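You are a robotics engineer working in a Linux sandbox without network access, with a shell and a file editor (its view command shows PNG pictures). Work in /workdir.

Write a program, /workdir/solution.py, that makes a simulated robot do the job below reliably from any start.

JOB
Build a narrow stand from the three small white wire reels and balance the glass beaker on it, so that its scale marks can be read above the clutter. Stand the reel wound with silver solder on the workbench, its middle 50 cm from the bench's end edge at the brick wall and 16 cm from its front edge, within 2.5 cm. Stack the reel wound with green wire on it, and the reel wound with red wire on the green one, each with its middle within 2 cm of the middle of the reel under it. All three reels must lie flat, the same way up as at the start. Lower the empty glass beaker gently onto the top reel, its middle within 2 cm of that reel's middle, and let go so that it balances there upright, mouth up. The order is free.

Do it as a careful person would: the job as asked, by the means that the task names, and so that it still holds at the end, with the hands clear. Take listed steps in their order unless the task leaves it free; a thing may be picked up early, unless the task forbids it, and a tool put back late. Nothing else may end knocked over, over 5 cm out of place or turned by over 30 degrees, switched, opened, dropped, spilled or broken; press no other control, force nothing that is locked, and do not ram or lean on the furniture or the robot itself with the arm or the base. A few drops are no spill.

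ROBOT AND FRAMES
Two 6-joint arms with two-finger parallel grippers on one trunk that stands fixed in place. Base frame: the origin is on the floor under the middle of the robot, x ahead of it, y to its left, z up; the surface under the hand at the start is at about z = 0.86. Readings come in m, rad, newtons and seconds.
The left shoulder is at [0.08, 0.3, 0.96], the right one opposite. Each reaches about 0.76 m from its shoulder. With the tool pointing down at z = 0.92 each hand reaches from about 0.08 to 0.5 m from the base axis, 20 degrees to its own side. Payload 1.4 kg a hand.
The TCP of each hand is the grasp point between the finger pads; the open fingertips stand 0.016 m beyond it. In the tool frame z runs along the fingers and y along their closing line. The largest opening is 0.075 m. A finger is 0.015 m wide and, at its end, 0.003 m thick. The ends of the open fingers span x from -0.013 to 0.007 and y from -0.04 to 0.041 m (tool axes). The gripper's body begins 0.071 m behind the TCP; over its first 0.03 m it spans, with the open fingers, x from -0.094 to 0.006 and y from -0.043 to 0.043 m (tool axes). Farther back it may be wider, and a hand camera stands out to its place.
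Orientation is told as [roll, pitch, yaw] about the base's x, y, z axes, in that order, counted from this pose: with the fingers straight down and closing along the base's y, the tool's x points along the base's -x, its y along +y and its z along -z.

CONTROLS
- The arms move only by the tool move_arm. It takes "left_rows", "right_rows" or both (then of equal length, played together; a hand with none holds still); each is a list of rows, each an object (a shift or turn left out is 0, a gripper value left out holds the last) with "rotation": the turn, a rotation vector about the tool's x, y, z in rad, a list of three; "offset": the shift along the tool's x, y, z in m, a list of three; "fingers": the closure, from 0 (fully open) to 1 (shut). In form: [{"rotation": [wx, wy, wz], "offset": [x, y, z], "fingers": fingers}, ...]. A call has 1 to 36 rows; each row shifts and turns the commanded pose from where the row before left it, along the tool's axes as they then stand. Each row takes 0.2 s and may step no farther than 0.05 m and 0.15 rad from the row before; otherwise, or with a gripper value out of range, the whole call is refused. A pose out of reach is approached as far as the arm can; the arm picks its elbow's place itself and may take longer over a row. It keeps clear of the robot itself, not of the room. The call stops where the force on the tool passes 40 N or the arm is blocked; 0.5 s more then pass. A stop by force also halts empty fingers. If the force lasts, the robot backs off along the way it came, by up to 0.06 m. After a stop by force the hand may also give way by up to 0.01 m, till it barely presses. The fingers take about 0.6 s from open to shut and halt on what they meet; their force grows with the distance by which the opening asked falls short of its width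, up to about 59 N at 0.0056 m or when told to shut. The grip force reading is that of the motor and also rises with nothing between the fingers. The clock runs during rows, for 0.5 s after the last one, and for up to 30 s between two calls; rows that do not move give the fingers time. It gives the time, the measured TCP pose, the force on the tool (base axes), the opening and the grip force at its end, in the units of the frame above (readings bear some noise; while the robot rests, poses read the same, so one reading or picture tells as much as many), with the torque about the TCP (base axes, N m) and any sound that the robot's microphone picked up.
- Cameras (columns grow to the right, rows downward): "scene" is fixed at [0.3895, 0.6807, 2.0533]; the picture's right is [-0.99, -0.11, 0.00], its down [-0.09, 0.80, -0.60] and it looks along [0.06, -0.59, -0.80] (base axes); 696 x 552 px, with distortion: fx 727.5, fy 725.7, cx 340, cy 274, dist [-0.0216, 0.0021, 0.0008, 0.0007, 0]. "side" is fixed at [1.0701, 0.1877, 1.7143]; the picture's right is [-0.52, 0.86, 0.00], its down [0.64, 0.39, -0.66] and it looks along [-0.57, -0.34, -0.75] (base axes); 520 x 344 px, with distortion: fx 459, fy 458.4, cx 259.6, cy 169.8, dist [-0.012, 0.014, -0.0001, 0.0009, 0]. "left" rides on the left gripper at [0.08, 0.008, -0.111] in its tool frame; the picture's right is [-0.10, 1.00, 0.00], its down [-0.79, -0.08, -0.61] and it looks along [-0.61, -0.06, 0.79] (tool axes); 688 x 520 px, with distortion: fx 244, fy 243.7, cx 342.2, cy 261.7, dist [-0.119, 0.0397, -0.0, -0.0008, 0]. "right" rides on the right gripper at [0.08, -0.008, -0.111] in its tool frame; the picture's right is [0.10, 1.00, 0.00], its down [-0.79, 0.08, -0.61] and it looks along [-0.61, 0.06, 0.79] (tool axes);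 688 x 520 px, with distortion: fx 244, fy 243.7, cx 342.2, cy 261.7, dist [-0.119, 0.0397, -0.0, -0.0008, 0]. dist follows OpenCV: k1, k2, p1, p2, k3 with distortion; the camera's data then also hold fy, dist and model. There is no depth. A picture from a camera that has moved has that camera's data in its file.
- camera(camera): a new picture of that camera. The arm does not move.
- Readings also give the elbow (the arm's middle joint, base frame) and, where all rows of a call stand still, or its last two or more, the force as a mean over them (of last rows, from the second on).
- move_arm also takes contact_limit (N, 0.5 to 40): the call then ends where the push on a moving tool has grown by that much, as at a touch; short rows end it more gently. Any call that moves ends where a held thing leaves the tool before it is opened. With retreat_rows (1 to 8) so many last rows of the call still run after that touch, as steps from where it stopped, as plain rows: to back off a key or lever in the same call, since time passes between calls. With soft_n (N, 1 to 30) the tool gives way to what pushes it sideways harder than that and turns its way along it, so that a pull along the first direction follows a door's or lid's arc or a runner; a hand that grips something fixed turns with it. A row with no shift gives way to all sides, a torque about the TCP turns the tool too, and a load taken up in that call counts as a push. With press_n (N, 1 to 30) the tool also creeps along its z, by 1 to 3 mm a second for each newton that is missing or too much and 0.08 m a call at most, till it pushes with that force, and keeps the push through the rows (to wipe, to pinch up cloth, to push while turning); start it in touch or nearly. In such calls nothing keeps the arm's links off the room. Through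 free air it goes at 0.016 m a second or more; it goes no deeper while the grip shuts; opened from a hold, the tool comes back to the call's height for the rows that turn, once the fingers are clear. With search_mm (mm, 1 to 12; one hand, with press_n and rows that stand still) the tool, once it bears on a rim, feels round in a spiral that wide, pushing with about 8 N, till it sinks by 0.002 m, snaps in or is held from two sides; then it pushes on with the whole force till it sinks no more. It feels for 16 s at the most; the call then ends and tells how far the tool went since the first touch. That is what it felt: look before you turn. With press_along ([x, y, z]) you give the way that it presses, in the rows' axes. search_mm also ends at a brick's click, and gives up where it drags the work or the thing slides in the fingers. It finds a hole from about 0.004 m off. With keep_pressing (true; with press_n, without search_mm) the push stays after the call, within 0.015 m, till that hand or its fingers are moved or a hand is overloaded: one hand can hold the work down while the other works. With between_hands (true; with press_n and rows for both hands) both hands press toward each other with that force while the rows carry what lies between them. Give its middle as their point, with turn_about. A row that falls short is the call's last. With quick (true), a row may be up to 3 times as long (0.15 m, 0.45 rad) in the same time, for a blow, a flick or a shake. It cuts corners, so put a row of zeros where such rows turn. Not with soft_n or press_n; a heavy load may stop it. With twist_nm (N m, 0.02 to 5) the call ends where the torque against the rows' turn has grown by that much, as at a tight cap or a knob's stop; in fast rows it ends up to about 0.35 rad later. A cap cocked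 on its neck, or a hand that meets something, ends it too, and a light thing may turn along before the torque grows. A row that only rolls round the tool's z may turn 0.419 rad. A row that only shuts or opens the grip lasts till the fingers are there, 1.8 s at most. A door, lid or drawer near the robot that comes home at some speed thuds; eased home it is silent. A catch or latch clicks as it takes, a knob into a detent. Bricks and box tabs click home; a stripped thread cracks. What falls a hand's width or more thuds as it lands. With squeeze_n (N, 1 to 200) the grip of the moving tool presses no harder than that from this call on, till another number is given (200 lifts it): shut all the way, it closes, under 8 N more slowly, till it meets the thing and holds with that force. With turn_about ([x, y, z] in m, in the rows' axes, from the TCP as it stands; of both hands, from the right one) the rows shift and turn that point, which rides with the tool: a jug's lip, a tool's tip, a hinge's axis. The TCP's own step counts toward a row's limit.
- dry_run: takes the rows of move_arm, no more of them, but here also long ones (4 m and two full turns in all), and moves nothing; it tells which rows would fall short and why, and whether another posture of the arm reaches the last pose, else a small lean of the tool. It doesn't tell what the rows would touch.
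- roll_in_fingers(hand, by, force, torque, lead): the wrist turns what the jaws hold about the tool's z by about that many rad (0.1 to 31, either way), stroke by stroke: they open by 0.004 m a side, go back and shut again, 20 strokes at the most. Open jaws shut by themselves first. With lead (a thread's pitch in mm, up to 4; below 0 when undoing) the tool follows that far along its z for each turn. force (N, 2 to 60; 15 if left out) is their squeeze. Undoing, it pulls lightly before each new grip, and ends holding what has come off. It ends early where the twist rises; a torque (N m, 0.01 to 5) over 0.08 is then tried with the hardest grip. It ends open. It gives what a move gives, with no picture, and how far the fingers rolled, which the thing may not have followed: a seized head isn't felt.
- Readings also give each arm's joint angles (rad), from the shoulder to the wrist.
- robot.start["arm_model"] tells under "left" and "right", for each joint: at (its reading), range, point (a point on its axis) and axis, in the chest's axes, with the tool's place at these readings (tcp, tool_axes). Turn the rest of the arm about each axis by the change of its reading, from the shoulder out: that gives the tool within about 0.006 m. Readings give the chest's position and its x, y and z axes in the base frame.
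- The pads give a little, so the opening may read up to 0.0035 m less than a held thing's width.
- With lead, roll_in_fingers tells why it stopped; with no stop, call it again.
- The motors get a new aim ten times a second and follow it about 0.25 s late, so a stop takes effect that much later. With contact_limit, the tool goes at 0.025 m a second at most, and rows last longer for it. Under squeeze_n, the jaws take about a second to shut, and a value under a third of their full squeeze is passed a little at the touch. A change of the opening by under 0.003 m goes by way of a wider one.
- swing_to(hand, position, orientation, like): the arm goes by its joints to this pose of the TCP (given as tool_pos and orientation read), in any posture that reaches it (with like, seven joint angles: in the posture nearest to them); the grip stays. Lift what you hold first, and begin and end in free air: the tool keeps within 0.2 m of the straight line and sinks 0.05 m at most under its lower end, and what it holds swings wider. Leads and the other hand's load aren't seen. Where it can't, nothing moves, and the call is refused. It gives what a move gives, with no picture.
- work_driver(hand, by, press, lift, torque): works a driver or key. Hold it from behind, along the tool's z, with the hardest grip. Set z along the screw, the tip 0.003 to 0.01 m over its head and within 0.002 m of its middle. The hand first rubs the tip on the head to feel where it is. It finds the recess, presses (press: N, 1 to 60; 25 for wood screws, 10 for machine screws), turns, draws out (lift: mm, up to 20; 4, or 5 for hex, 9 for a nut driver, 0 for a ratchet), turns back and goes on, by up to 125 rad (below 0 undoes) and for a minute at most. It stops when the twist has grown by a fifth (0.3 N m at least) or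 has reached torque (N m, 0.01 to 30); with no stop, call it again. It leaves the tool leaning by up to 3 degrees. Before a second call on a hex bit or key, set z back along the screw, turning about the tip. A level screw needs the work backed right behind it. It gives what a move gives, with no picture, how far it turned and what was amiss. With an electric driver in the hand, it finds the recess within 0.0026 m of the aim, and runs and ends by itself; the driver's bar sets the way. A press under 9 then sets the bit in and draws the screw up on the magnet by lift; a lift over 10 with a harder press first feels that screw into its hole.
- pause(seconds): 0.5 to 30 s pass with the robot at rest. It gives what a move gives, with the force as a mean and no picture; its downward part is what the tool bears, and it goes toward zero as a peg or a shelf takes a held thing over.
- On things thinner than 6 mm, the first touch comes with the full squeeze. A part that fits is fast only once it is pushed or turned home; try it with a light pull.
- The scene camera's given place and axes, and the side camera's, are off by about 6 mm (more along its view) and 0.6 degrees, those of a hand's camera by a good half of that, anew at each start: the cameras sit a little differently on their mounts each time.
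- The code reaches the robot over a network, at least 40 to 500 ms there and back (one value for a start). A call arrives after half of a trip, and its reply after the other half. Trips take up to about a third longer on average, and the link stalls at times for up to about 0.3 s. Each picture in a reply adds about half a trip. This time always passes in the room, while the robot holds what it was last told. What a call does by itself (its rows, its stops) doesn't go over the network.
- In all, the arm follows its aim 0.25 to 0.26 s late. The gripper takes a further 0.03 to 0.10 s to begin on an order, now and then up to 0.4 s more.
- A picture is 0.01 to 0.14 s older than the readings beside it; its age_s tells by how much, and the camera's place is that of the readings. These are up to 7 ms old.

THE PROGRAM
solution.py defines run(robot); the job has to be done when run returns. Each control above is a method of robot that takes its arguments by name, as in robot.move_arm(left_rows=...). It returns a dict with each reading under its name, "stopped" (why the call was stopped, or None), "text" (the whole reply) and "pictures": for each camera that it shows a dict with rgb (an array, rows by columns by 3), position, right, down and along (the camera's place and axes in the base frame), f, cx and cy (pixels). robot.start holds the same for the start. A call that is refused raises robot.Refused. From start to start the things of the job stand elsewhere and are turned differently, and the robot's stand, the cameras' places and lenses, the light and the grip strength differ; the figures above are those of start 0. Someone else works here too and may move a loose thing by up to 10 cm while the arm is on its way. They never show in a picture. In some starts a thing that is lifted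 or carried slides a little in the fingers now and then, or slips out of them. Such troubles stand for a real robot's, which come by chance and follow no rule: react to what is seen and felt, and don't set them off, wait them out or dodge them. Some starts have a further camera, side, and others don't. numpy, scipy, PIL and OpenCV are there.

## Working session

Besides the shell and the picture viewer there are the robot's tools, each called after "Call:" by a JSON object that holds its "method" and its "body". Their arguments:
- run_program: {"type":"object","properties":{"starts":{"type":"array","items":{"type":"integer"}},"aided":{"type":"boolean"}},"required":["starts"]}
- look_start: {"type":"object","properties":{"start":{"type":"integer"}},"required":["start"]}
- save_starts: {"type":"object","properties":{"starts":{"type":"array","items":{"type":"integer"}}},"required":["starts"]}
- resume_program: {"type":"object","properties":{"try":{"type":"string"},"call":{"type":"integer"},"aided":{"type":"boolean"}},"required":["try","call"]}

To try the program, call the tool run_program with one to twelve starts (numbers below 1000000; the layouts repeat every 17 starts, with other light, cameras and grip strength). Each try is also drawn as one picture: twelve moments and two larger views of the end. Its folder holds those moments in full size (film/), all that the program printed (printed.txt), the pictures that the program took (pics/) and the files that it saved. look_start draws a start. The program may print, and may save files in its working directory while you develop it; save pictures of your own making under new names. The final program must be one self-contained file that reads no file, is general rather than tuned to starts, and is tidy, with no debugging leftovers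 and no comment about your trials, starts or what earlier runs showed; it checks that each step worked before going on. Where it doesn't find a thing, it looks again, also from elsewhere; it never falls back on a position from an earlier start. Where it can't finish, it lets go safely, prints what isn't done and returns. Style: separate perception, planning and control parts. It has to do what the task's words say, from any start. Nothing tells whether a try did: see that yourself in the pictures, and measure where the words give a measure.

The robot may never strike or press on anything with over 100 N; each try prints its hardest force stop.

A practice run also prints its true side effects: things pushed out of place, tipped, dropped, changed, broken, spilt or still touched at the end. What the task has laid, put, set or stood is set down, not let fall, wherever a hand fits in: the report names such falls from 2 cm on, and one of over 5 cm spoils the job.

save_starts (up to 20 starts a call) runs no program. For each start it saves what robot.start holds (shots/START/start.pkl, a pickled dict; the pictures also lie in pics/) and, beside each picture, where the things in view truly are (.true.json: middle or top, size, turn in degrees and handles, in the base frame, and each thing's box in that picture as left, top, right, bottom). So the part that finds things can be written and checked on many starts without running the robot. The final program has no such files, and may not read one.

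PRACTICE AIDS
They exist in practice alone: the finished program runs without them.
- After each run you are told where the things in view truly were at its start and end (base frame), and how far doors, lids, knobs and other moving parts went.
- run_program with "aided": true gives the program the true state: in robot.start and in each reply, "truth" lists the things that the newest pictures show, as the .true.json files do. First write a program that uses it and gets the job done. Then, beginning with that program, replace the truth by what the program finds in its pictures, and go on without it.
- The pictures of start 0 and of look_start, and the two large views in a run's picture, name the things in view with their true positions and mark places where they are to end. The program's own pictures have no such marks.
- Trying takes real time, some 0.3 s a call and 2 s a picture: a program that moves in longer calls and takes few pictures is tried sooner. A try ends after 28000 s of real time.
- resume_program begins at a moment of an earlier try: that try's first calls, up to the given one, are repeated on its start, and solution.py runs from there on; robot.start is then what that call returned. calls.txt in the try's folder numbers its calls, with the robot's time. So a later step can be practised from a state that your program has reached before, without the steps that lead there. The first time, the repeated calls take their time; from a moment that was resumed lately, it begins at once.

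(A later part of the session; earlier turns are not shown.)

```bash
cd /workdir; cat src/30_arm.py src/31_hand.py src/32_transfer.py
```

```text
# --------------------------------------------------------------------------------------------
# Control
# --------------------------------------------------------------------------------------------

MOST_ROWS = 36
FREE_STEP, CAREFUL_STEP, TOUCH_STEP, TURN_STEP = 0.04, 0.02, 0.0025, 0.1
MOST_LEAD, MOST_LEAD_TURN = np.array([0.02, 0.02, 0.055]), 0.09
CRUISE_HEIGHT = 0.18


def turn_vector(rotation):
    return Rotation.from_matrix(rotation).as_rotvec()


class Arm:
    """A soft arm, steered so that its readings, not just its commands, get to a pose."""

    def __init__(self, robot, side):
        self.robot, self.side = robot, side
        self.position = self.axes = self.opening = None
        self.read(robot.start)
        self.aim, self.aim_axes = self.position, self.axes

    def read(self, reply):
        self.position = np.array(reply[f"{self.side}_tool_pos"])
        attitude = Rotation.from_euler("xyz", reply[f"{self.side}_orientation"])
        self.axes = attitude.as_matrix() @ TOOL_DOWN
        self.opening = reply[f"{self.side}_gripper_width"]

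    def play(self, rows, **options):
        rows = rows + [{"offset": [0.0, 0.0, 0.0]}]
        for first in range(0, len(rows), MOST_ROWS):
            options[f"{self.side}_rows"] = rows[first:first + MOST_ROWS]
            reply = self.robot.move_arm(**options)
            self.read(reply)
            if reply["stopped"]:
                self.aim, self.aim_axes = self.position, self.axes
                raise Failure(f"the {self.side} arm was stopped ({reply['stopped']})")

    def rows_to(self, aim, aim_axes, step):
        """Rows that take the commanded pose straight to a new one."""
        shift, rotation = aim - self.aim, turn_vector(self.aim_axes.T @ aim_axes)
        count = int(max(np.linalg.norm(shift) / step, np.linalg.norm(rotation) / TURN_STEP)) + 1
        rows = [{"offset": (shift / count @ self.aim_axes @ turn(rotation * k / count)).tolist(),
                 "rotation": (rotation / count).tolist()} for k in range(count)]
        self.aim, self.aim_axes = aim, aim_axes
        return rows

    def follow(self, poses, step=CAREFUL_STEP):
        """Go through poses, the command keeping the lead that it has on the readings."""
        lead = np.clip(self.aim - self.position, -MOST_LEAD, MOST_LEAD)
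        lead_turn = np.clip(turn_vector(self.aim_axes @ self.axes.T), -MOST_LEAD_TURN, MOST_LEAD_TURN)
        self.play([row for position, axes in poses
                   for row in self.rows_to(position + lead, turn(lead_turn) @ axes, step)])

    def settle(self, poses, within, step=CAREFUL_STEP):
        """Go through poses and make up for friction till the last is reached."""
        self.follow(poses, step)
        for _ in range(5):
            if np.linalg.norm(poses[-1][0] - self.position) < within:
                return
            self.follow(poses[-1:])
        if np.linalg.norm(poses[-1][0] - self.position) > within + 0.01:
            raise Failure(f"the {self.side} hand did not get where it was sent")

    def travel(self, position, heading, lean):
        """Take the empty hand up, across over everything, and down to a pose in free air."""
        cruise = max(BENCH_Z + CRUISE_HEIGHT, position[2])
        if self.position[2] < cruise - 0.03:
            now = np.arctan2(-self.axes[0, 1], self.axes[1, 1]), np.arccos(-self.axes[2, 2].clip(-1, 1))
            self.settle([easy_pose(self.side, flat(self.position) + z * UP, *now)
                         for z in np.linspace(self.position[2], cruise, 4)[1:]], 0.02, FREE_STEP)
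        self.settle([easy_pose(self.side, place, heading, lean, back_cost=1.0)
                     for place in (flat(position) + cruise * UP, position)], 0.015, FREE_STEP)

    def park(self):
        place = on_bench(ARM_BASES[self.side] + [0.24, 0, 0], CRUISE_HEIGHT + 0.01)
        if np.linalg.norm(place - self.position) > 0.03:
            self.travel(place, 0.0, np.radians(35))

    def touch_down(self, gap):
        """Sink in small steps till the readings stop following, then take the push off again.

        Friction also holds the readings back, so a halt short of the expected gap has to last longer.
        """
        start, axes, push = self.position, self.axes, 0.0
        for _ in range(40):
            before = self.position[2]
            left = gap - (start[2] - before)
            if left < -0.018:
                break
            self.follow([(flat(start) + (before - TOUCH_STEP) * UP, axes)])
            sunk = before - self.position[2]
            push = 0.0 if sunk > 0.6 * TOUCH_STEP else push + TOUCH_STEP - sunk
            if push > 0.004 + np.clip(2.5 * (left - sunk - 0.002), 0, 0.018):
                self.play(self.rows_to(self.aim + (push + 0.002) * UP, self.aim_axes, CAREFUL_STEP))
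                return
        raise Failure(f"the {self.side} hand found nothing to set its load on")


LIFTS = (-0.015, 0.0, 0.015)
LOOK_BACK, LOOK_HEIGHT, LOOK_LEAN = 0.085, 0.17, np.radians(42)
FULL_OPENING, SQUEEZE = 0.075, 35


class Hand(Arm):
    """An arm that sees.

    It learns where its camera sits (`lens`), how its tool is tilted against the readings (`twist`)
    and by how much its readings differ from the fixed cameras' map (`offset`).
    """

    def __init__(self, robot, side):
        super().__init__(robot, side)
        view = View(robot.start["pictures"][side])
        self.mount, self.mount_axes = (view.origin - self.position) @ self.axes, self.axes.T @ view.axes
        self.lens, self.twist, self.offset = self.mount, np.eye(3), np.zeros(3)

    @property
    def true_axes(self):
        return self.axes @ self.twist

    def look(self):
        view = View(self.robot.camera(camera=self.side)["pictures"][self.side])
        self.axes = view.axes @ self.mount_axes.T
        self.position = view.origin - self.axes @ self.mount
        view.origin = self.position + self.true_axes @ self.lens
        view.axes = self.true_axes @ self.mount_axes
        return view

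    def learn_lens(self):
        """Look at the open fingertips against the white bench till both stand out."""
        greys = []
        for out, share in ((0.35, 0.9), (0.38, 0.6), (0.42, 0.3), (0.4, 1.0), (0.32, 0.5)):
            place = on_bench([out, share * ARM_BASES[self.side][1]], CRUISE_HEIGHT - 0.02)
            self.travel(place, heading_of(self.side, place), np.radians(10))
            view = self.look()
            greys.append(view.grey)
            shift = lens_shift(view, np.max(greys, axis=0), self.position, self.true_axes)
            if shift is not None and len(greys) > 1:
                self.lens = self.lens + shift
                return

    def level_by(self, view, sighting):
        """Take a standing thing's axis for the true vertical; return its foot, so corrected."""
        righting = turn(np.cross(sighting.axis, UP))
        self.twist = self.axes.T @ righting @ self.true_axes
        view.correct((righting - np.eye(3)) @ (view.origin - self.position), righting)
        return self.position + righting @ (sighting.foot - self.position)

    def unrolled(self, position, axes):
        """The pose to ask for so that the fingers truly close along a level line."""
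        ahead = unit(np.cross(axes[:, 1], UP))
        return position, turn(-(axes @ turn_vector(self.twist) @ ahead) * ahead) @ axes

    def find(self, view, thing, foot, spread):
        """The foot of a thing that stands somewhere around a place, or None."""
        for _, sighting in find_thing(view, thing, foot + scatter(spread, LIFTS), STANDING):
            if sighting.match >= thing.good_match:
                return self.level_by(view, sighting)
        return None

    def locate(self, view, thing, foot, spread, plain=True):
        """The foot of a thing that stands close to where it is expected, or None."""
        sighting = fit_outline(view, thing, foot, UP, STANDING, sight_shifts(view, foot, spread), plain)
        if sighting.match < thing.good_match or not is_sighted(view, thing, sighting):
            return None
        return self.level_by(view, sighting)

    def track(self, view, thing, foot):
        """The foot of a thing that should not have moved since the last look."""
        sighting = fit_outline(view, thing, foot, UP, STANDING, sight_shifts(view, foot, 0.012))
        if sighting.match >= 0.88 * thing.good_match:
            seen = self.level_by(view, sighting)
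            if np.linalg.norm(seen - foot) < 0.02:
                return seen
        raise Failure(f"the {thing.name} is no longer where it was")

    def see_stack(self, place, things):
        """The feet of as many of the things as stand on each other at a place of the map."""
        view = self.look_over(place + 0.05 * (BEAKER in things) * UP)
        reels, feet = [thing for thing in things if thing.is_reel], []
        for count in range(len(reels), 0, -1):
            feet = feet or self.see_reels(view, reels[:count], place + self.offset)
        if len(reels) == len(feet) < len(things):
            beaker = level_sighting(view, BEAKER, feet[-1] + REEL_HEIGHT * UP)
            feet += [] if beaker is None else [beaker]
        return feet

    def see_reels(self, view, reels, base):
        """The feet of a pile of reels, read from its top down; none if that top isn't up there."""
        expected = base + (len(reels) - 1) * REEL_HEIGHT * UP
        feet = [self.locate(view, reels[-1], expected, 0.035)]
        if feet[0] is None or apart(feet[0], expected) > 0.05:
            return []
        for reel in reels[-2::-1]:
            below = feet[0] - REEL_HEIGHT * UP
            seen = level_sighting(view, reel, below)
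            if seen is None and abs(feet[-1][2] - expected[2]) > 0.4 * REEL_HEIGHT:
                return []
            feet.insert(0, below if seen is None else seen)
        return feet

    def look_over(self, place, skew=0.0):
        """A view of a place of the map from above and behind."""
        heading = heading_of(self.side, place, skew)
        self.travel(place + LOOK_HEIGHT * UP + self.offset - LOOK_BACK * forward(heading),
                    heading, LOOK_LEAN)
        return self.look()

    def open(self):
        closure = max(1 - self.opening / FULL_OPENING, 0)
        self.play([{"fingers": closure * share} for share in (0.8, 0.5, 0.0)])

    def shut(self):
        self.play([{"fingers": 1.0}], squeeze_n=SQUEEZE)


SLIDES = scatter(0.009, np.arange(-0.036, 0.006, 0.0015))
HOVER_GAP = 0.012


class Transfer:
    """One carry, from the first look at the thing till the open hand is clear of it."""

    def __init__(self, hand, carry, support=None, support_foot=None):
        """`support_foot` is where this hand has seen the reel that the thing is to stand on."""
        self.hand, self.carry, self.support, self.support_foot = hand, carry, support, support_foot
        self.grasp, self.thing = carry.grasp, carry.grasp.thing
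        self.skew = carry.way[0].skew
        self.gripped_foot = self.held_foot = self.held_axis = None
        self.trail = []
        self.last_place = carry.start

    def run(self):
        foot = self.first_look()
        try:
            self.take(self.close_in(foot))
            self.convey()
            self.lower_to(self.line_up() if self.support else self.as_read(self.carry.end)[2])
        except Failure:
            self.put_back()
            raise
        finally:
            self.withdraw()

    def as_read(self, place):
        """A place of the map in the hand's readings, true to what it saw at both ends of the way."""
        start, end, first = self.carry.start, self.carry.end, self.hand.offset
        if self.support is None:
            return place + first
        last = self.support_foot + self.support.height * UP - end
        last[2] = max(last[2], first[2] - 0.004)
        share = apart(place, start) / max(apart(place, start) + apart(place, end), 1e-6)
        return place + (1 - share) * first + share * last

    def first_look(self):
        hand, start = self.hand, self.carry.start
        view, expected = hand.look_over(on_bench(start), self.skew), start + hand.offset
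        foot = hand.locate(view, self.thing, expected, 0.03)
        if foot is None or apart(foot, expected) > 0.028:
            raise Failure(f"the {self.thing.name} is not where it was")
        return foot

    def stop_pose(self, foot, stop):
        position, axes = self.grasp.pose(foot, self.skew, *stop)
        if stop == self.grasp.approach[0]:
            heading = heading_of(self.hand.side, foot, self.skew)
            position, axes = easy_pose(self.hand.side, position, heading, self.grasp.lean)
        return self.hand.unrolled(position, axes)

    def close_in(self, foot):
        """Bring the open fingers round the thing, looking at it anew at each stop."""
        hand = self.hand
        for number, stop in enumerate(self.grasp.approach):
            slack = np.array([0.003, 0.003 if self.thing.is_reel else 0.0015, 0.003])
            slack += 0.01 if number == 0 else [0.003, 0, 0.003] if any(stop) else 0
            for _ in range(4):
                hand.settle([self.stop_pose(foot, stop)], slack.max())
                foot = hand.track(hand.look(), self.thing, foot)
                position, axes = self.stop_pose(foot, stop)
                miss = np.abs([np.cross(axes[:, 1], UP), axes[:, 1], UP] @ (position - hand.position))
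                if np.all(miss < slack):
                    break
            if np.any(miss > 2 * slack):
                raise Failure(f"the fingers did not line up with the {self.thing.name}")
        hand.offset = foot - self.carry.start
        return foot

    def take(self, foot):
        hand = self.hand
        hand.shut()
        if not self.holding():
            raise Failure(f"the fingers missed the {self.thing.name}")
        view = hand.look()
        sighting = fit_outline(view, self.thing, foot, UP, STANDING, scatter(0.006, step=0.001))
        self.note_load(sighting if sighting.match >= LEAST_MATCH else Sighting(foot, UP, 0.0))
        self.gripped_foot = self.held_foot

    def holding(self):
        return -0.008 < self.hand.opening - 2 * self.thing.radius < 0.006

    def note_load(self, sighting):
        self.held_foot = (sighting.foot - self.hand.position) @ self.hand.true_axes
        self.held_axis = sighting.axis @ self.hand.true_axes

    def load(self):
        """The foot and the axis of the thing in the fingers."""
        axes = self.hand.true_axes
        return self.hand.position + axes @ self.held_foot, axes @ self.held_axis

    def check_load(self, view):
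        """See how the thing sits in the fingers now."""
        if not self.holding():
            raise Failure(f"the {self.thing.name} slipped out of the fingers")
        plain = self.thing.is_reel
        unmoved = snap_outline(view, self.thing, *self.load(), FROZEN, plain)
        slid = fit_outline(view, self.thing, *self.load(), HELD, SLIDES, plain)
        sighting = slid if slid.match > unmoved.match + 0.15 else unmoved
        if sighting.match < 0.8 * LEAST_MATCH:
            raise Failure(f"the {self.thing.name} is not seen in the fingers")
        self.note_load(sighting)

    def move_along(self, leg):
        poses = []
        for point in leg:
            _, axes = self.hand.unrolled(*self.grasp.pose(point.place, point.skew))
            poses.append((self.as_read(point.place) - axes @ self.hand.twist @ self.held_foot, axes))
        self.skew = leg[-1].skew
        self.hand.settle(poses, 0.006)

    def convey(self):
        """Carry the thing leg by leg; give up where it has slid too far to be carried on safely."""
        for leg in legs_of(self.carry.way):
            self.trail += leg
            self.move_along(leg)
            self.check_load(self.hand.look())
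            slide = np.linalg.norm(self.held_foot - self.gripped_foot)
            if slide > 0.005 + 0.12 * self.thing.height and apart(leg[-1].place, self.carry.end) > 0.06:
                raise Failure(f"the {self.thing.name} slid in the fingers")

    def line_up(self):
        """Hold the thing upright and centred just over its support; return the support's top."""
        hand = self.hand
        for looks_left in range(5, -1, -1):
            view = hand.look()
            below = hand.locate(view, self.support, self.support_foot, 0.02, plain=False)
            if below is None:
                raise Failure(f"the {self.support.name} is not where it was put")
            self.support_foot = below
            self.check_load(view)
            foot, axis = self.load()
            target = below + (self.support.height + HOVER_GAP) * UP
            if not looks_left or apart(foot, target) < 0.003 and abs(foot[2] - target[2]) < 0.006:
                break
            axes = turn(np.cross(axis, UP)) @ hand.axes
            if axis[2] > np.cos(0.04) or np.isinf(span(hand.side, hand.position, axes)):
                axes = hand.axes
            hand.settle([(target - axes @ hand.twist @ self.held_foot, axes)], 0.004)
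        if apart(foot, target) > 0.008:
            raise Failure(f"the {self.thing.name} did not line up with the {self.support.name}")
        return below[2] + self.support.height

    def lower_to(self, height):
        self.hand.touch_down(self.load()[0][2] - height)

    def put_back(self):
        """Set a thing that is still held down at the last haven that it passed."""
        if not self.trail or not self.holding():
            return
        havens = [number for number, point in enumerate(self.trail) if point.haven]
        back = self.trail[havens[-1]:][::-1]
        if len(back) > 1:
            for leg in legs_of(back):
                self.move_along(leg)
        self.lower_to(self.as_read(back[-1].place)[2] - CARRY_GAP)

    def withdraw(self):
        """Open the fingers and leave by the way in."""
        hand, stops = self.hand, self.grasp.approach
        if self.trail:
            self.last_place = on_bench(hand.position - hand.offset)
        hand.open()
        foot = hand.position - self.grasp.height * UP
        hand.settle([(self.stop_pose(foot, stop)[0], hand.axes) for stop in stops[-2:0:-1]], 0.012)
        hand.follow([self.stop_pose(foot, stops[0])])
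```

```bash
cd /workdir; cat src/40_job.py src/13_fixed.py src/11_bench.py
```

```text
# --------------------------------------------------------------------------------------------
# Job
# --------------------------------------------------------------------------------------------

SEARCH_PLACES = on_bench(mesh(np.array([0.46, 0.62]), np.arange(-0.4, 0.36, 0.15))).reshape(-1, 3)
MOST_CARRIES = 20
NEAT, STACK_LIMIT, GOAL_LIMIT = 0.01, 0.016, 0.02


class Job:
    """Keeps the map of the four things and works toward the finished stack."""

    def __init__(self, robot):
        self.hands = {side: Hand(robot, side) for side in ARM_BASES}
        self.cameras = [FixedCamera(robot, name) for name in ("scene", "side")
                        if name in robot.start["pictures"]]
        self.feet, self.stack = {}, []
        self.placings = Counter()
        self.goal = self.surroundings = None

    def do(self):
        self.survey()
        for _ in range(MOST_CARRIES):
            if not self.unfinished():
                return
            self.attempt(*self.next_carry())
        if self.unfinished():
            raise Failure("too many carries went wrong")

    def park(self):
        for hand in self.hands.values():
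            hand.park()

    def overview(self):
        self.park()
        for camera in self.cameras:
            camera.refresh()

    def use(self, side):
        """A hand, with the other one out of its way."""
        for hand in self.hands.values():
            if hand.side != side:
                hand.park()
        return self.hands[side]

    def survey(self):
        """Find the things, the goal and the clutter."""
        self.overview()
        for side in self.hands:
            self.use(side).learn_lens()
        sighted = {thing: self.search(thing) for thing in (GREEN, SOLDER, RED, BEAKER)}
        self.overview()
        for camera in self.cameras:
            camera.register({thing: on_bench(foot) for thing, (_, foot) in sighted.items()})
        for thing in reversed(STACK):
            self.note(thing, *sighted[thing])
        benches = [camera.bench for camera in self.cameras if camera.bench]
        if not benches:
            raise Failure("the bench's edges were not found")
        self.goal = np.mean([bench.goal for bench in benches
                             if apart(bench.goal, benches[0].goal) < 0.03], axis=0)
        taken, vice = zip(*(camera.clutter(self.feet) for camera in self.cameras))
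        self.surroundings = Surroundings(benches[0], np.all(taken, axis=0), np.any(vice, axis=0))

    def search(self, thing, last_hand=None):
        """The hand that finds a thing on the bench, and the foot that it sees.

        It looks where the fixed cameras suspect the thing and where it last was, then everywhere.
        """
        hints = sorted((pair for camera in self.cameras for pair in camera.candidates(thing)),
                       key=lambda pair: -pair[0])
        hints = [sighting.foot for _, sighting in hints[:4]]
        last = [on_bench(self.feet[thing])] if thing in self.feet else []
        tried = []
        for place in hints[:1] + last + hints[1:] + list(SEARCH_PLACES):
            if any(apart(place, other) < 0.04 for other in tried):
                continue
            tried.append(place)
            side = "left" if place[1] > 0 else "right"
            hand = self.use(last_hand.side if last_hand and apart(place, last[0]) < 0.05 else side)
            foot = hand.find(hand.look_over(place), thing, place + hand.offset, 0.12)
            if foot is not None and apart(foot, place + hand.offset) > 0.045:
                place = on_bench(foot - hand.offset)
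                foot = hand.find(hand.look_over(place), thing, place + hand.offset, 0.045)
            if foot is not None:
                hand.offset[2] = foot[2] - BENCH_Z
                return hand, foot
        raise Failure(f"the {thing.name} was not found standing on the bench")

    def spot(self, thing, place, spread):
        """Where the fixed cameras see a thing near a place, or None."""
        spots = [camera.spot(thing, place, spread) for camera in self.cameras]
        spots = sorted((spot for spot in spots if spot is not None), key=lambda spot: apart(spot, place))
        return np.mean([spot for spot in spots if apart(spot, spots[0]) < 0.02], axis=0) if spots else None

    def note(self, thing, hand, foot):
        """Enter a thing that a hand has seen on the bench into the map."""
        guess = on_bench(foot - hand.offset)
        spot = self.spot(thing, guess, 0.03)
        self.feet[thing] = guess if spot is None else on_bench(spot)
        hand.offset = foot - self.feet[thing]

    def inspect_stack(self, hand):
        """See which of the stacked things are still there and how they stand; return their feet."""
        if not self.stack:
            return []
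        base = self.feet[SOLDER]
        seen = hand.see_stack(base, self.stack)
        self.stack = self.stack[:len(seen)]
        for thing, foot in zip(self.stack, seen):
            self.feet[thing] = base + foot - seen[0]
        return seen

    def review(self, hand, doubtful):
        """Bring the map up to date from the fixed cameras, and by a hand where they fail."""
        self.overview()
        if self.stack and self.stack[-1].is_reel:
            top = self.stack[-1]
            spot = self.spot(top, self.feet[top], 0.03)
            shift = 0 if spot is None else flat(spot - self.feet[top])
            self.feet.update({thing: self.feet[thing] + shift for thing in self.stack})
        for thing in STACK[len(self.stack):]:
            spot = None if thing in doubtful else self.spot(thing, on_bench(self.feet[thing]), 0.015)
            if spot is None:
                self.note(thing, *self.search(thing, hand if thing in doubtful else None))
            else:
                self.feet[thing] = on_bench(spot)

    def confirm_beaker(self):
        """Let the fixed cameras tell whether the beaker stands on the top reel."""
        self.overview()
        if RED not in self.stack or self.spot(BEAKER, self.place_of(BEAKER)[0], 0.02) is None:
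            raise Failure("the beaker is not seen on the stack")
        self.stack.append(BEAKER)

    def place_of(self, thing):
        """Where a thing belongs, and the reel under it."""
        if thing is SOLDER:
            return self.goal, None
        support = STACK[STACK.index(thing) - 1]
        return self.feet[support] + support.height * UP, support

    def unfinished(self):
        """The things from the lowest one on that is not in its place."""
        for level, thing in enumerate(self.stack):
            worth_redoing = thing is self.stack[-1] and thing.is_reel and self.placings[thing] < 3
            limit = NEAT if worth_redoing else GOAL_LIMIT if thing is SOLDER else STACK_LIMIT
            if apart(self.feet[thing], self.place_of(thing)[0]) > limit:
                return STACK[level:]
        return STACK[len(self.stack):]

    def next_carry(self):
        """The next carry, and whether it ends in the thing's place."""
        thing = self.unfinished()[0]
        end = self.place_of(thing)[0]
        if thing in self.stack[:-1]:
            carry = plan_aside(self.surroundings, self.feet, self.stack[-1])
        else:
            carry = plan_carry(self.surroundings, self.feet, thing, end, self.unfinished()[1:])
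        if np.isinf(carry.cost):
            raise Failure(f"no hand can bring the {thing.name} to its place")
        return carry, carry.end is end

    def attempt(self, carry, final):
        """Do a carry and see what came of it."""
        hand, thing = self.use(carry.grasp.side), carry.grasp.thing
        support, support_foot = self.place_of(thing)[1] if final else None, None
        if support:
            seen = self.inspect_stack(hand)
            if support not in self.stack:
                print(f"Looking again: the {support.name} is not where it was put.")
                self.review(hand, [support])
                return
            support_foot = seen[STACK.index(support)]
        transfer, doubtful = Transfer(hand, carry, support, support_foot), []
        try:
            transfer.run()
            self.placings[thing] += final
        except Failure as failure:
            print(f"Looking again: {failure}.")
            self.surroundings.setbacks[carry.grasp] += 1
            doubtful.append(thing)
        self.feet[thing] = transfer.last_place if doubtful else carry.end
        self.stack = [other for other in self.stack if other is not thing]
        if thing is STACK[len(self.stack)] and apart(self.feet[thing], self.place_of(thing)[0]) < 0.05:
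            self.stack.append(thing)
        topped = BEAKER in self.stack
        if thing in self.stack or doubtful and transfer.trail:
            self.inspect_stack(hand)
        if topped and BEAKER not in self.stack:
            self.confirm_beaker()
        self.review(hand, doubtful)


def run(robot):
    job = Job(robot)
    try:
        job.do()
        print("Done: the three reels are stacked and the beaker stands on them.")
    except (Failure, robot.Refused) as failure:
        print(f"Stopped: {failure}. Not in place: {', '.join(t.name for t in job.unfinished())}.")
        try:
            job.park()
        except (Failure, robot.Refused) as stuck:
            print(f"The hands are not parked: {stuck}.")
WORK_AREA = on_bench(mesh(np.arange(0.28, 0.82, 0.003), np.arange(-0.6, 0.46, 0.003))).reshape(-1, 3)


class FixedCamera:
    """A camera of the room, whose given pose is refined by things that the hands have found."""

    def __init__(self, robot, name):
        self.robot, self.name = robot, name
        self.shift, self.rotation = np.zeros(3), np.eye(3)
        self.view = self.bench = None

    def refresh(self):
        picture = self.robot.camera(camera=self.name)["pictures"][self.name]
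        self.view = View(picture).correct(self.shift, self.rotation)

    def candidates(self, thing):
        return find_thing(self.view, thing, WORK_AREA, LEVEL, tries=4)

    def spot(self, thing, foot, spread):
        """Where this camera sees a thing that stands near the given place, or None."""
        found = find_thing(self.view, thing, foot + scatter(spread), LEVEL, tries=2)
        return found[0][1].foot if found else None

    def register(self, feet):
        """Fit the camera's pose to the things' places and a square corner; find the bench."""
        front, end = find_edges(self.view)
        pairs = [(self.spot(thing, foot, 0.06), foot) for thing, foot in feet.items()]
        pairs = np.array([pair for pair in pairs if pair[0] is not None]).reshape(-1, 2, 3)

        def moved(change, points):
            rays = (points - self.view.origin) @ turn(change[3:]).T
            origin = self.view.origin + change[:3]
            return (origin + rays * ((points[:, 2:] - origin[2]) / rays[:, 2:]))[:, :2]

        def misfit(change):
            errors = [change[:3] @ self.view.axes / [0.006, 0.006, 0.012], change[3:] / 0.0105,
                      np.arcsinh((moved(change, pairs[:, 0]) - pairs[:, 1, :2]).ravel() / 0.028) * 2]
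            if end is not None:
                skew = (line_way(moved(change, on_bench(front)), [0, 1])
                        @ line_way(moved(change, on_bench(end)), [1, 0]))
                errors.append([skew / (0.001 + 0.0006 / np.ptp(end[:, 0]))])
            return np.concatenate(errors)

        change = least_squares(misfit, np.zeros(6), x_scale=0.01).x
        if end is not None:
            self.bench = bench_from(moved(change, on_bench(front)), moved(change, on_bench(end)))
        self.shift, self.rotation = self.shift + change[:3], turn(change[3:]) @ self.rotation
        self.view.correct(change[:3], turn(change[3:]))

    def clutter(self, feet):
        """Plan masks of what is not bare bench, the job's things aside, and of the blue vice."""
        grey = np.nan_to_num(plan_of(self.view, self.view.grey))
        around = cv2.morphologyEx(grey, cv2.MORPH_CLOSE, np.ones((111, 111), np.uint8))
        taken = (grey < 0.72 * around) | ~(plan_of(self.view, self.view.whiteness) > 0.5)
        own = np.zeros(self.view.grey.shape, np.float32)
        for thing, foot in feet.items():
            hull = foot + ring(thing.radius + 0.014, [[0.0], [thing.height]], np.arange(0, 360, 20))
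            pixels = self.view.project(hull.reshape(-1, 3)).astype(np.int32)
            cv2.fillConvexPoly(own, cv2.convexHull(pixels), 1.0)
        taken = ndimage.binary_opening(taken & ~(plan_of(self.view, own) > 0.5))
        blue = ndimage.binary_closing(ndimage.binary_opening(self.view.tint[..., 2] > 0.17), iterations=5)
        tall = np.all([plan_of(self.view, blue.astype(np.float32), z) > 0.5 for z in (0.01, 0.07)], axis=0)
        labels = ndimage.label(tall)[0]
        large = np.bincount(labels.ravel()) * PLAN_STEP ** 2 > 0.002
        return taken, large[labels] & (labels > 0)


PLAN_STEP = 0.002
PLAN_X = np.arange(0.1, 1.1, PLAN_STEP)
PLAN_Y = np.arange(-1.0, 0.7, PLAN_STEP)


@dataclass
class Bench:
    """The bench top's front corner at the wall and the ways of its edges from there."""
    corner: np.ndarray
    inward: np.ndarray
    along: np.ndarray

    @property
    def goal(self):
        return on_bench(self.corner + FROM_FRONT_EDGE * self.inward + FROM_END_EDGE * self.along)

    def margin(self, xy):
        """How far inside the two edges points lie."""
        return np.minimum((xy - self.corner) @ self.inward, (xy - self.corner) @ self.along)


def plan_of(view, image, height=0.0):
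    """An image of the view, redrawn from above in a plane over the bench; NaN where unseen."""
    return sample(image, view.project(on_bench(mesh(PLAN_X, PLAN_Y), height)), outside=np.nan)


def border_points(grey, white, axis):
    """Places where, going up an axis of the plan, dark ground gives way to a wide white top."""
    def mean_over(image, first, last):
        return np.mean([np.roll(image, -k, axis) for k in range(first, last + 1)], axis=0)

    slope = np.nan_to_num(np.gradient(grey, axis=axis))
    steepest = slope >= ndimage.maximum_filter1d(slope, 9, axis=axis)
    step = mean_over(grey, -5, -2) < 0.72 * mean_over(grey, 2, 5)
    cells = np.argwhere(steepest & step & (mean_over(white, 2, 16) > 0.85))
    before, at, after = (np.roll(slope, k, axis)[tuple(cells.T)] for k in (1, 0, -1))
    cells = cells.astype(float)
    cells[:, axis] += 0.5 * (after - before) / np.maximum(2 * at - before - after, 1e-6)
    return cells * PLAN_STEP + [PLAN_X[0], PLAN_Y[0]]


def outer_edge(points, top, angles):
    """The points on the straight edge that has the most support and the least top beyond it."""
    bins = np.arange(-1.5, 1.5, PLAN_STEP)
    best_score, best = 0.0, None
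    for angle in angles:
        normal = np.array([np.cos(angle), np.sin(angle)])
        support = np.convolve(np.histogram(points @ normal, bins)[0], [0.7, 1, 0.7], "same")
        covered = np.cumsum(np.histogram(top @ normal, bins)[0])
        beyond = (np.roll(covered, 3) - np.roll(covered, 103)) / 100
        score = np.where(support >= 25, support - 1.5 * beyond, 0)
        if score.max() > best_score:
            offset = bins[score.argmax()] + PLAN_STEP / 2
            best_score, best = score.max(), points[np.abs(points @ normal - offset) < 0.003]
    return best


def line_way(points, like):
    way = np.linalg.svd(points - points.mean(axis=0), full_matrices=False)[2][0]
    return way * np.sign(way @ like)


def find_edges(view):
    """Points on the bench's front edge and on its end edge; None for an edge that isn't seen."""
    grey = plan_of(view, view.grey)
    white = np.nan_to_num(plan_of(view, view.whiteness)) * (grey > 0.58)
    labels, count = ndimage.label((white > 0.5) & (np.hypot(*np.gradient(grey)) < 0.03))
    bright = ndimage.mean(grey > 0.85, labels, np.arange(count + 1)) > 0.1
    white *= ndimage.binary_dilation(bright[labels] & (labels > 0), iterations=4)
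    top = mesh(PLAN_X, PLAN_Y)[white > 0.5]
    front = outer_edge(border_points(grey, white, 0), top[::4], np.radians(np.arange(-20, 20, 0.25)))
    if front is None:
        return None, None
    along = line_way(front, [0, 1])
    inward = np.array([along[1], -along[0]])
    edge = front.mean(axis=0) @ inward
    points = border_points(grey, white, 1)
    angles = np.arctan2(along[1], along[0]) + np.radians(np.arange(-2, 2.1, 0.25))
    end = outer_edge(points[points @ inward > edge], top[top @ inward > edge], angles)
    return front, end


def bench_from(front, end):
    along = line_way(front, [0, 1])
    inward = np.array([along[1], -along[0]])
    edge = front.mean(axis=0) @ inward
    weights = 1 / (0.1 + np.abs(end @ inward - edge - FROM_FRONT_EDGE)) ** 2
    return Bench(edge * inward + np.average(end @ along, weights=weights) * along, inward, along)
```

```bash
cd /workdir; cat src/10_view.py src/12_things.py
```

```text
# --------------------------------------------------------------------------------------------
# Perception
# --------------------------------------------------------------------------------------------

def sample(image, pixels, outside=0.0):
    """Interpolated image values at an array of (column, row) places."""
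    places = pixels.reshape(-1, 2).astype(np.float32)
    padded = np.zeros((-(-len(places) // 1024) * 1024, 2), np.float32)
    padded[:len(places)] = places
    values = cv2.remap(image, padded.reshape(-1, 1024, 2), None, cv2.INTER_LINEAR,
                       borderValue=(outside,) * 4)
    values = values.reshape((len(padded),) + image.shape[2:])[:len(places)]
    return values.reshape(pixels.shape[:-1] + image.shape[2:])


def ramp(values, low, high):
    return np.clip((values - low) / (high - low), 0, 1).astype(np.float32)


def disc(size):
    return cv2.getStructuringElement(cv2.MORPH_ELLIPSE, (size, size))


class View:
    """A picture, its camera and the cues that are read from it."""

    def __init__(self, picture):
        self.rgb = np.asarray(picture["rgb"], np.float32)
        self.origin = np.array(picture["position"], float)
        axes = np.array([picture["right"], picture["down"], picture["along"]], float).T
        self.axes = Rotation.from_matrix(axes).as_matrix()
        self.focal = np.array([picture["f"], picture.get("fy", picture["f"])])
        self.centre = np.array([picture["cx"], picture["cy"]])
        self.distortion = np.array(picture.get("dist", np.zeros(5)), float)

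    def correct(self, shift, rotation):
        """Shift and turn the camera from where it was said to be."""
        self.origin, self.axes = self.origin + shift, rotation @ self.axes
        return self

    def project(self, points):
        return self.pixels((points - self.origin) @ self.axes)

    def pixels(self, local):
        """Pixels of points in the camera's axes; what lies behind it lands far outside."""
        depth = np.maximum(local[..., 2], 1e-3)
        x, y = np.clip(local[..., 0] / depth, -4, 4), np.clip(local[..., 1] / depth, -4, 4)
        k1, k2, p1, p2, k3 = self.distortion
        r2 = x * x + y * y
        gain = 1 + r2 * (k1 + r2 * (k2 + r2 * k3)) + 2 * (p1 * y + p2 * x)
        return np.stack([x * gain + p2 * r2, y * gain + p1 * r2], -1) * self.focal + self.centre

    def pixels_of(self, length, points):
        """How large a length appears at the distance of points."""
        return self.focal[0] * length / np.linalg.norm(points - self.origin, axis=-1)

    def shows(self, pixels, margin=1):
        size = np.array(self.rgb.shape[1::-1])
        return np.all((pixels >= margin) & (pixels <= size - 1 - margin), axis=-1)

    @cached_property
    def colour(self):
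        """The picture scaled so that the white bench top is about (1, 1, 1)."""
        pixels = self.project(on_bench(mesh(np.arange(0.4, 0.8, 0.005),
                                            np.arange(-0.5, 0.4, 0.005))))
        seen = sample(self.rgb, pixels)[self.shows(pixels)]
        if len(seen) < 100:
            seen = self.rgb.reshape(-1, 3)
        low, high = np.percentile(seen.min(axis=1), [55, 90])
        white = seen[(seen.min(axis=1) >= low) & (seen.min(axis=1) <= high)].mean(axis=0)
        return self.rgb / np.maximum(white, 1)

    @cached_property
    def grey(self):
        return cv2.GaussianBlur(cv2.cvtColor(self.colour, cv2.COLOR_RGB2GRAY), (0, 0), 0.6)

    @cached_property
    def darkness(self):
        """How much darker than its white surroundings each pixel is."""
        around = cv2.morphologyEx(self.grey, cv2.MORPH_CLOSE, np.ones((61, 61), np.uint8))
        return 1 - self.grey / np.maximum(around, 0.05)

    @cached_property
    def lines(self):
        """Thin dark lines, as glass shows them."""
        around = cv2.morphologyEx(self.grey, cv2.MORPH_CLOSE, disc(7))
        return ramp(1 - self.grey / np.maximum(around, 0.2), 0.03, 0.25) * ramp(around, 0.25, 0.4)

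    @cached_property
    def grain(self):
        """The doubled angle of the edges' normals, as a vector that is short where they are faint."""
        dy, dx = np.gradient(np.log(self.grey + 0.2))
        squares = cv2.GaussianBlur(np.dstack([dx * dx - dy * dy, 2 * dx * dy, dx * dx + dy * dy]),
                                   (0, 0), 0.8)
        return squares[..., :2] / (squares[..., 2:] + 1e-4)

    @cached_property
    def tint(self):
        """By how much red, green and blue each stand out over the other two."""
        colour = cv2.GaussianBlur(self.colour, (0, 0), 0.7)
        others = np.maximum(np.roll(colour, 1, axis=2), np.roll(colour, 2, axis=2))
        return (colour - others) / (colour.max(axis=2, keepdims=True) + 0.08)

    @cached_property
    def whiteness(self):
        colour = cv2.GaussianBlur(self.colour, (0, 0), 0.7)
        saturation = 1 - colour.min(axis=2) / np.maximum(colour.max(axis=2), 0.05)
        return ramp(self.grey, 0.3, 0.55) * ramp(saturation, 0.35, 0.18)


STEP, DARK_INSIDE, DARK_LINE, LINE = range(4)
LEAST_LIKENESS, LEAST_MATCH = 0.1, 0.45

# How freely a fit may move a thing toward the eye, across and up (m), and tilt it both ways (rad).
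STANDING = (0.05, 0.05, 0.012, 0.03, 0.03)
LEVEL = (0.05, 0.05, 1e-4, 1e-3, 1e-3)
HELD = (0.01, 1e-4, 0.01, 0.03, 0.01)
FROZEN = (1e-6,) * 5


@dataclass
class Sighting:
    """The middle of a thing's foot, its axis, and the share of its outline that was seen."""
    foot: np.ndarray
    axis: np.ndarray
    match: float


def facing(feet, axis, eye):
    """Frames (axes in rows) of round things: toward the eye, across, and up their axis."""
    toward = eye - feet
    toward = unit(toward - (toward @ axis)[..., None] * axis)
    return np.stack([toward, np.cross(axis, toward), np.broadcast_to(axis, toward.shape)], -2)


def ring(radius, height, degrees):
    radius, height, angle = np.broadcast_arrays(radius, height, np.radians(degrees))
    return np.stack([radius * np.cos(angle), radius * np.sin(angle), height], -1)


def likeness(view, thing, feet, axis):
    """How much the picture looks like the thing standing at each of many places (at most 1)."""
    frames = facing(feet, axis, view.origin)
    eye = np.einsum("nij,nj->ni", frames, view.origin - feet)
    to_camera = (frames @ view.axes).astype(np.float32)
    origins = ((feet - view.origin) @ view.axes).astype(np.float32)[:, None]

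    def read(image, points, outside=0.0):
        return sample(image, view.pixels(points.astype(np.float32) @ to_camera + origins), outside)

    around = np.arange(0, 360, 10.0)
    if not thing.is_reel:
        lines = cv2.GaussianBlur(cv2.dilate(view.lines, disc(3)), (0, 0), 1.0)
        graze = np.degrees(np.arccos(np.minimum(thing.radius / eye[:, :1], 1)))
        sides, heights = graze * np.repeat([-1, 1], 8), np.tile(np.linspace(0.01, 0.08, 8), 2)
        rim, wide, narrow = (read(lines, ring(thing.radius + grow, thing.height, around))
                             for grow in (0.001, 0.010, -0.008))
        wall, beside = (read(lines, ring(thing.radius + grow, heights, sides))
                        for grow in (0.0, 0.008))
        clear = ramp(read(view.darkness, ring(0.02, thing.height, around[::3])), 0.6, 0.35)
        return ((0.7 * (rim - 0.35 * (wide + narrow)).mean(1) + 0.3 * (wall - beside).mean(1))
                * (0.5 + 0.5 * clear.mean(1)))

    angles = np.linspace(-66, 66, 12)
    slope = np.maximum(eye[:, 2:] - thing.height, 0) / np.maximum(eye[:, :1] - thing.radius, 1e-3)
    across, toward = (WINDING_RADIUS * f(np.radians(angles)) for f in (np.sin, np.cos))
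    eaves = np.sqrt(thing.radius ** 2 - across ** 2) - toward
    bare = np.maximum(thing.height - 2 * FLANGE - eaves * slope, 0)
    if thing is SOLDER:
        wire = ramp(view.darkness, 0.15, 0.45) * ramp(view.tint[..., 0], 0.3, 0.15)
        wire *= ramp(view.tint[..., 1], 0.07, 0.02)
        weights = bare * (0.15 + np.abs(across) / WINDING_RADIUS)
    else:
        wire = ramp(view.tint[..., 0 if thing is RED else 1], 0.02, 0.2 if thing is RED else 0.12)
        wire *= ramp(view.darkness, 0.15, 0.4)
        weights = bare
    band = np.mean([read(wire, ring(WINDING_RADIUS, FLANGE + share * bare, angles))
                    for share in (0.25, 0.5, 0.75)], axis=0)
    band = (band * weights).sum(1) / np.maximum(weights.sum(1), 0.03)
    pale = view.whiteness * ramp(view.darkness, 0.45, 0.25) * (1 - wire)
    lid = np.concatenate([ring(0.021, thing.height, around[::2]),
                          ring(0.009, thing.height, around[::6])])
    skirt = np.concatenate([ring(0.028, 0.0, np.linspace(-80, 80, 9)),
                            ring(0.027, 0.012, [-85, 85]), ring(0.027, 0.006, [-85, 85])])
    inner, outer = (read(view.grey, ring(thing.radius + grow, thing.height, around[::2]))
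                    for grow in (-0.003, 0.003))
    rim = ramp(np.abs(inner - outer) / np.maximum(inner, 0.3), 0.01, 0.07).mean(1)
    return (np.sqrt(band) * (0.4 + 0.6 * rim) * read(pale, lid).mean(1) ** 3
            * (1 - read(wire, skirt, 0.5).mean(1)) ** 2)


def hidden_by(points, eye, radius, low, high):
    """Whether an upright solid cylinder stands between points and the eye."""
    rays = eye - points
    rise = np.where(np.abs(rays[:, 2]) < 1e-6, 1e-6, rays[:, 2])
    ends = np.clip(np.sort([(low - points[:, 2]) / rise, (high - points[:, 2]) / rise], 0), 0, 1)
    nearest = -(points[:, :2] * rays[:, :2]).sum(1) / (rays[:, :2] ** 2).sum(1)
    passing = points[:, :2] + np.clip(nearest, *ends)[:, None] * rays[:, :2]
    return (ends[1] > ends[0] + 1e-6) & (np.linalg.norm(passing, axis=1) < radius)


def outline(thing, eye, plain):
    """The visible outline in the thing's facing frame.

    A plain reel has its top in view; a plain beaker stands on the bench itself.
    It gives points, the outline's way at each, the kind of edge, a weight and the usual contrast.
    """
    def arc(radius, height, first, last, count, *edge):
        angles = np.linspace(first, last, count)
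        return ring(radius, height, angles), ring(1.0, 0.0, angles + 90), *edge

    def sides(radius, low, high, count, *edge):
        sign = np.repeat([-1.0, 1.0], count)
        graze = np.degrees(np.arccos(min(radius / eye[0], 1)))
        heights = np.tile(np.linspace(low, high, count), 2)
        return ring(radius, heights, sign * graze), sign[:, None] * UP, *edge

    def under_lid(piece):
        shown = ~hidden_by(piece[0], eye, thing.radius + 0.001, eaves, thing.height)
        return piece[0][shown], piece[1][shown], *piece[2:]

    eaves = thing.height - FLANGE
    if thing.is_reel:
        pieces = [arc(thing.radius, eaves, -42, 42, 18, STEP, 1.0, 0.2),
                  under_lid(sides(WINDING_RADIUS, 0.005, eaves - 0.003, 12, DARK_INSIDE, 1.0, 0.2)),
                  under_lid(arc(WINDING_RADIUS, FLANGE, -70, 70, 22, STEP, 1.0, 0.2)),
                  under_lid(arc(thing.radius, FLANGE / 4, -85, 85, 24, DARK_LINE, 0.4, 0.032))]
        if plain:
            pieces.append(arc(thing.radius, thing.height, 75, 285, 32, STEP, 0.4, 0.032))
    else:
        slope = (eye[2] - thing.height) / eye[0]
        rim = (DARK_LINE, 1.0, 0.08) if slope > 0.3 and plain else (LINE, 0.5, 0.1)
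        base = (DARK_LINE, 0.6, 0.05) if slope > 0.05 or plain else (DARK_LINE, 1.8, 0.3)
        pieces = [arc(thing.radius + 0.0005, 0.094, 0, 354, 60, *rim),
                  sides(thing.radius, 0.006, 0.045, 18, DARK_INSIDE, 1.0, 0.06),
                  sides(thing.radius, 0.048, 0.085, 12, STEP, 0.5, 0.06),
                  arc(thing.radius - 0.0015, 0.003, -70, 70, 24, *base)]
        if plain:
            pieces.append(arc(thing.radius - 0.0056, 0.0025, 70, 290, 28, DARK_INSIDE, 0.8, 0.06))
    points, ways, *edges = zip(*pieces)
    counts = [len(piece) for piece in points]
    return np.concatenate(points), np.concatenate(ways), *(np.repeat(edge, counts) for edge in edges)


def nearest_edges(view, pixels, normals, kinds, reach, length):
    """For outline pixels: how far along their normals the likeliest edge is, and how clear."""
    shifts = np.arange(-reach - 3, reach + 3.1, 0.25)
    lines = pixels[:, None] + shifts[:, None] * normals[:, None]
    sideways = (normals[:, ::-1] * [-1, 1])[:, None]
    profile = np.mean([sample(view.grey, lines + k * length * sideways, np.nan)
                       for k in (-1, -0.5, 0, 0.5, 1)], axis=0)
    level = np.maximum(ndimage.maximum_filter1d(np.nan_to_num(profile), 17, axis=1), 0.35)
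    rise = (np.roll(profile, -5, 1) - np.roll(profile, 5, 1)) / level
    flanks = 1.5 * (np.array([np.roll(profile, -9, 1), np.roll(profile, 9, 1)]) - profile) / level
    dip, ridge = flanks.min(axis=0), -flanks.max(axis=0)
    answer = np.nan_to_num(np.choose(kinds[:, None], [np.abs(rise), rise, dip, np.maximum(dip, ridge)]))
    peaks = (answer >= np.roll(answer, 1, 1)) & (answer >= np.roll(answer, -1, 1))
    clear = np.where(peaks & (np.abs(shifts) <= reach), np.maximum(answer, 0), 0)
    best = (np.sqrt(clear) * np.exp(-0.5 * (shifts / reach) ** 2)).argmax(axis=1)
    return shifts[best], clear[np.arange(len(best)), best]


def snap_outline(view, thing, foot, axis, loose, plain=True, nudge=(0.0, 0.0, 0.0)):
    """Draw the thing's outline onto the picture's edges, starting a nudge away from a pose."""
    frame = facing(foot, axis, view.origin)
    stiffness = np.array(loose) ** -2.0

    def pose(change):
        return foot + change[:3] @ frame, unit(axis + change[3:] @ frame[:2])

    def drawn(change, points):
        place, upward = pose(change)
        return view.project(place + points @ facing(place, upward, view.origin))

    change = np.append(frame @ nudge, [0.0, 0.0])
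    size = view.pixels_of(thing.radius, foot + nudge)
    for share in (0.12, 0.09, 0.06, 0.04, 0.04):
        place, upward = pose(change)
        eye = facing(place, upward, view.origin) @ (view.origin - place)
        points, ways, kinds, weights, contrasts = outline(thing, eye, plain)
        pixels = drawn(change, points)
        normals = unit(drawn(change, points + 1e-4 * ways) - pixels + 1e-9)[:, ::-1] * [-1, 1]
        shifts, clear = nearest_edges(view, pixels, normals, kinds, max(share * size, 2), size / 20)
        seen = ramp(clear / contrasts, 0.1 if thing.is_reel else 0.25, 1)
        slopes = np.stack([((drawn(change + step, points) - pixels) * normals).sum(1) / 1e-5
                           for step in np.eye(5) * 1e-5], axis=1)
        gaps = shifts
        for slack in (share * size, 1.0, 0.7, 0.7):
            trusted = slopes.T * weights * seen / (1 + (gaps / slack) ** 2)
            step = np.linalg.solve(trusted @ slopes + np.diag(stiffness),
                                   trusted @ shifts - stiffness * change)
            gaps = shifts - slopes @ step
        change = change + step
    weights = weights * np.where(view.shows(pixels, 4), 1, 0.3)
    match = np.average(seen * ramp(np.abs(gaps), 1.2 + size / 40, 0.4), weights=weights)
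    return Sighting(*pose(change), float(match))


def alignment(view, thing, foot, axis, plain, shifts):
    """How well the picture's edges run along the outline, for each of many shifts of the thing."""
    frame = facing(foot, axis, view.origin)
    points, ways, _, weights, _ = outline(thing, frame @ (view.origin - foot), plain)
    points = foot + points @ frame
    x, y = unit(view.project(points + 1e-4 * ways @ frame) - view.project(points) + 1e-9).T
    wanted = np.stack([y * y - x * x, -2 * x * y], -1) * weights[:, None] / weights.sum()
    local = np.float32((points - view.origin) @ view.axes) + np.float32(shifts @ view.axes)[:, None]
    return np.einsum("npk,pk->n", sample(view.grain, view.pixels(local)), wanted)


def peaks(scores, places, spacing, count):
    """The indices of the best scores whose places lie some way apart."""
    scores = scores.copy()
    for _ in range(count):
        best = scores.argmax()
        if np.isfinite(scores[best]):
            yield best
        scores[np.linalg.norm(places - places[best], axis=1) < spacing[best]] = -np.inf


def sight_shifts(view, foot, spread):
    """Shifts that fill a disc across the line of sight, at several depths."""
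    ray = foot - view.origin
    across = unit(np.cross(ray, UP))
    step = 2.5 * np.linalg.norm(ray) / view.focal[0]
    shifts = scatter(spread, step=step) @ [across, np.cross(unit(ray), across), ray]
    scales = np.exp(np.linspace(-0.2, 0.2, 11))[:, None, None]
    return (scales * (ray + shifts) - ray).reshape(-1, 3)


def fit_outline(view, thing, foot, axis, loose, shifts, plain=True):
    """The best fit of the thing's outline, from a pose and from the likeliest of many shifts."""
    def strain(shift):
        return 0.03 * (shift[..., 2] / loose[2]) ** 2 * (loose is STANDING)

    scores = alignment(view, thing, foot, axis, plain, shifts) - strain(shifts)
    sizes = view.pixels_of(thing.radius, foot + shifts)
    likeliest = peaks(scores, np.column_stack([view.project(foot + shifts), 2 * sizes]), 2 + sizes / 15, 8)
    return max((snap_outline(view, thing, foot, axis, loose, plain, start)
                for start in (np.zeros(3), *shifts[list(likeliest)])),
               key=lambda fit: (is_sighted(view, thing, fit), fit.match - strain(fit.foot - foot)))


def reel_by_winding(view, sighting):
    """Which reel the colour of a sighted reel's winding tells."""
    frame = facing(sighting.foot, sighting.axis, view.origin)
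    points = ring(WINDING_RADIUS, np.linspace(0.003, 0.025, 23)[:, None], np.linspace(-60, 60, 21))
    points = points.reshape(-1, 3)
    bare = ~hidden_by(points, frame @ (view.origin - sighting.foot), REEL_RADIUS + 0.001,
                      REEL_HEIGHT - FLANGE, REEL_HEIGHT)
    red, green, _ = bare @ sample(view.colour, view.project(sighting.foot + points @ frame))
    redness = (red - green) / max(red + green, 1e-6)
    return RED if redness > 0.13 else GREEN if redness < -0.04 else SOLDER


def is_sighted(view, thing, sighting):
    return sighting.match >= LEAST_MATCH and thing in (BEAKER, reel_by_winding(view, sighting))


def level_sighting(view, thing, foot):
    """The foot of a stacked thing whose height is known, or None."""
    sighting = fit_outline(view, thing, foot, UP, LEVEL, scatter(0.024, step=0.002), plain=False)
    return sighting.foot if is_sighted(view, thing, sighting) else None


def find_thing(view, thing, feet, loose, tries=4):
    """Scored sightings of the thing upright near the likeliest of many places, the best first."""
    level = feet[:, 2].mean()
    feet = feet[view.shows(view.project(feet + UP * thing.height), 5)]
    if not len(feet):
        return []
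    scores = np.concatenate([likeness(view, thing, part, UP)
                             for part in np.array_split(feet, len(feet) // 8000 + 1)])
    scores[scores < LEAST_LIKENESS] = -np.inf
    found = []
    for best in peaks(scores, view.project(feet), view.pixels_of(thing.radius / 2, feet), tries):
        ray = feet[best] - view.origin
        foot = view.origin + ray * (level - view.origin[2]) / ray[2]
        shifts = sight_shifts(view, foot, 0.014) if loose is STANDING else scatter(0.012, step=0.002)
        sighting = fit_outline(view, thing, foot, UP, loose, shifts)
        score = likeness(view, thing, sighting.foot[None], sighting.axis)[0]
        if score >= LEAST_LIKENESS and is_sighted(view, thing, sighting):
            found.append((score * sighting.match ** 2, sighting))
    return sorted(found, key=lambda pair: -pair[0])


def scatter(spread, lifts=(0.0,), step=0.003):
    """Shifts that fill a level disc, at each of some heights."""
    steps = step * np.arange(-int(spread / step), int(spread / step) + 1)
    shifts = mesh(steps, steps, np.array(lifts)).reshape(-1, 3)
    return shifts[np.hypot(shifts[:, 0], shifts[:, 1]) <= spread + 1e-6]


FINGERTIPS = np.array([[0.0033, -0.0394, 0.0155], [0.0033, 0.0386, 0.0155]])
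FINGER_MIDDLES = np.array([[0.0, -0.043, -0.02], [0.0, 0.043, -0.02]])


def find_fingertip(grey, tip, middle):
    """The pixel of a dark finger's tip near where it should be; None unless it stands out."""
    pixels = mesh(np.arange(grey.shape[0]), np.arange(grey.shape[1]))[..., ::-1]
    labels = ndimage.label(grey < 0.42)[0]
    votes = np.bincount(labels[np.linalg.norm(pixels - middle, axis=-1) < 12], minlength=2)
    finger = pixels[(labels == votes[1:].argmax() + 1) & (np.linalg.norm(pixels - tip, axis=-1) < 40)]
    if not len(finger):
        return None
    ahead = finger @ unit(tip - middle)
    found = finger[ahead > ahead.max() - 3].mean(axis=0)
    around = grey[np.linalg.norm(pixels - found, axis=-1) < 10]
    pointed = 0.12 < np.mean(around < 0.42) and np.mean(around < 0.6) < 0.41
    return found if pointed and np.linalg.norm(found - tip) < 22 else None


def lens_shift(view, grey, position, rotation):
    """How far a hand's camera sits from its given place (tool axes), by the open fingertips."""
    def drawn(points):
        return view.project(position + points @ rotation.T)

    tips = [find_fingertip(grey, *pair) for pair in zip(drawn(FINGERTIPS), drawn(FINGER_MIDDLES))]
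    if any(tip is None for tip in tips):
        return None
    fit = least_squares(lambda shift: (drawn(FINGERTIPS - shift) - tips).ravel(), np.zeros(3))
    return fit.x if np.abs(fit.fun).max() < 2 else None
```

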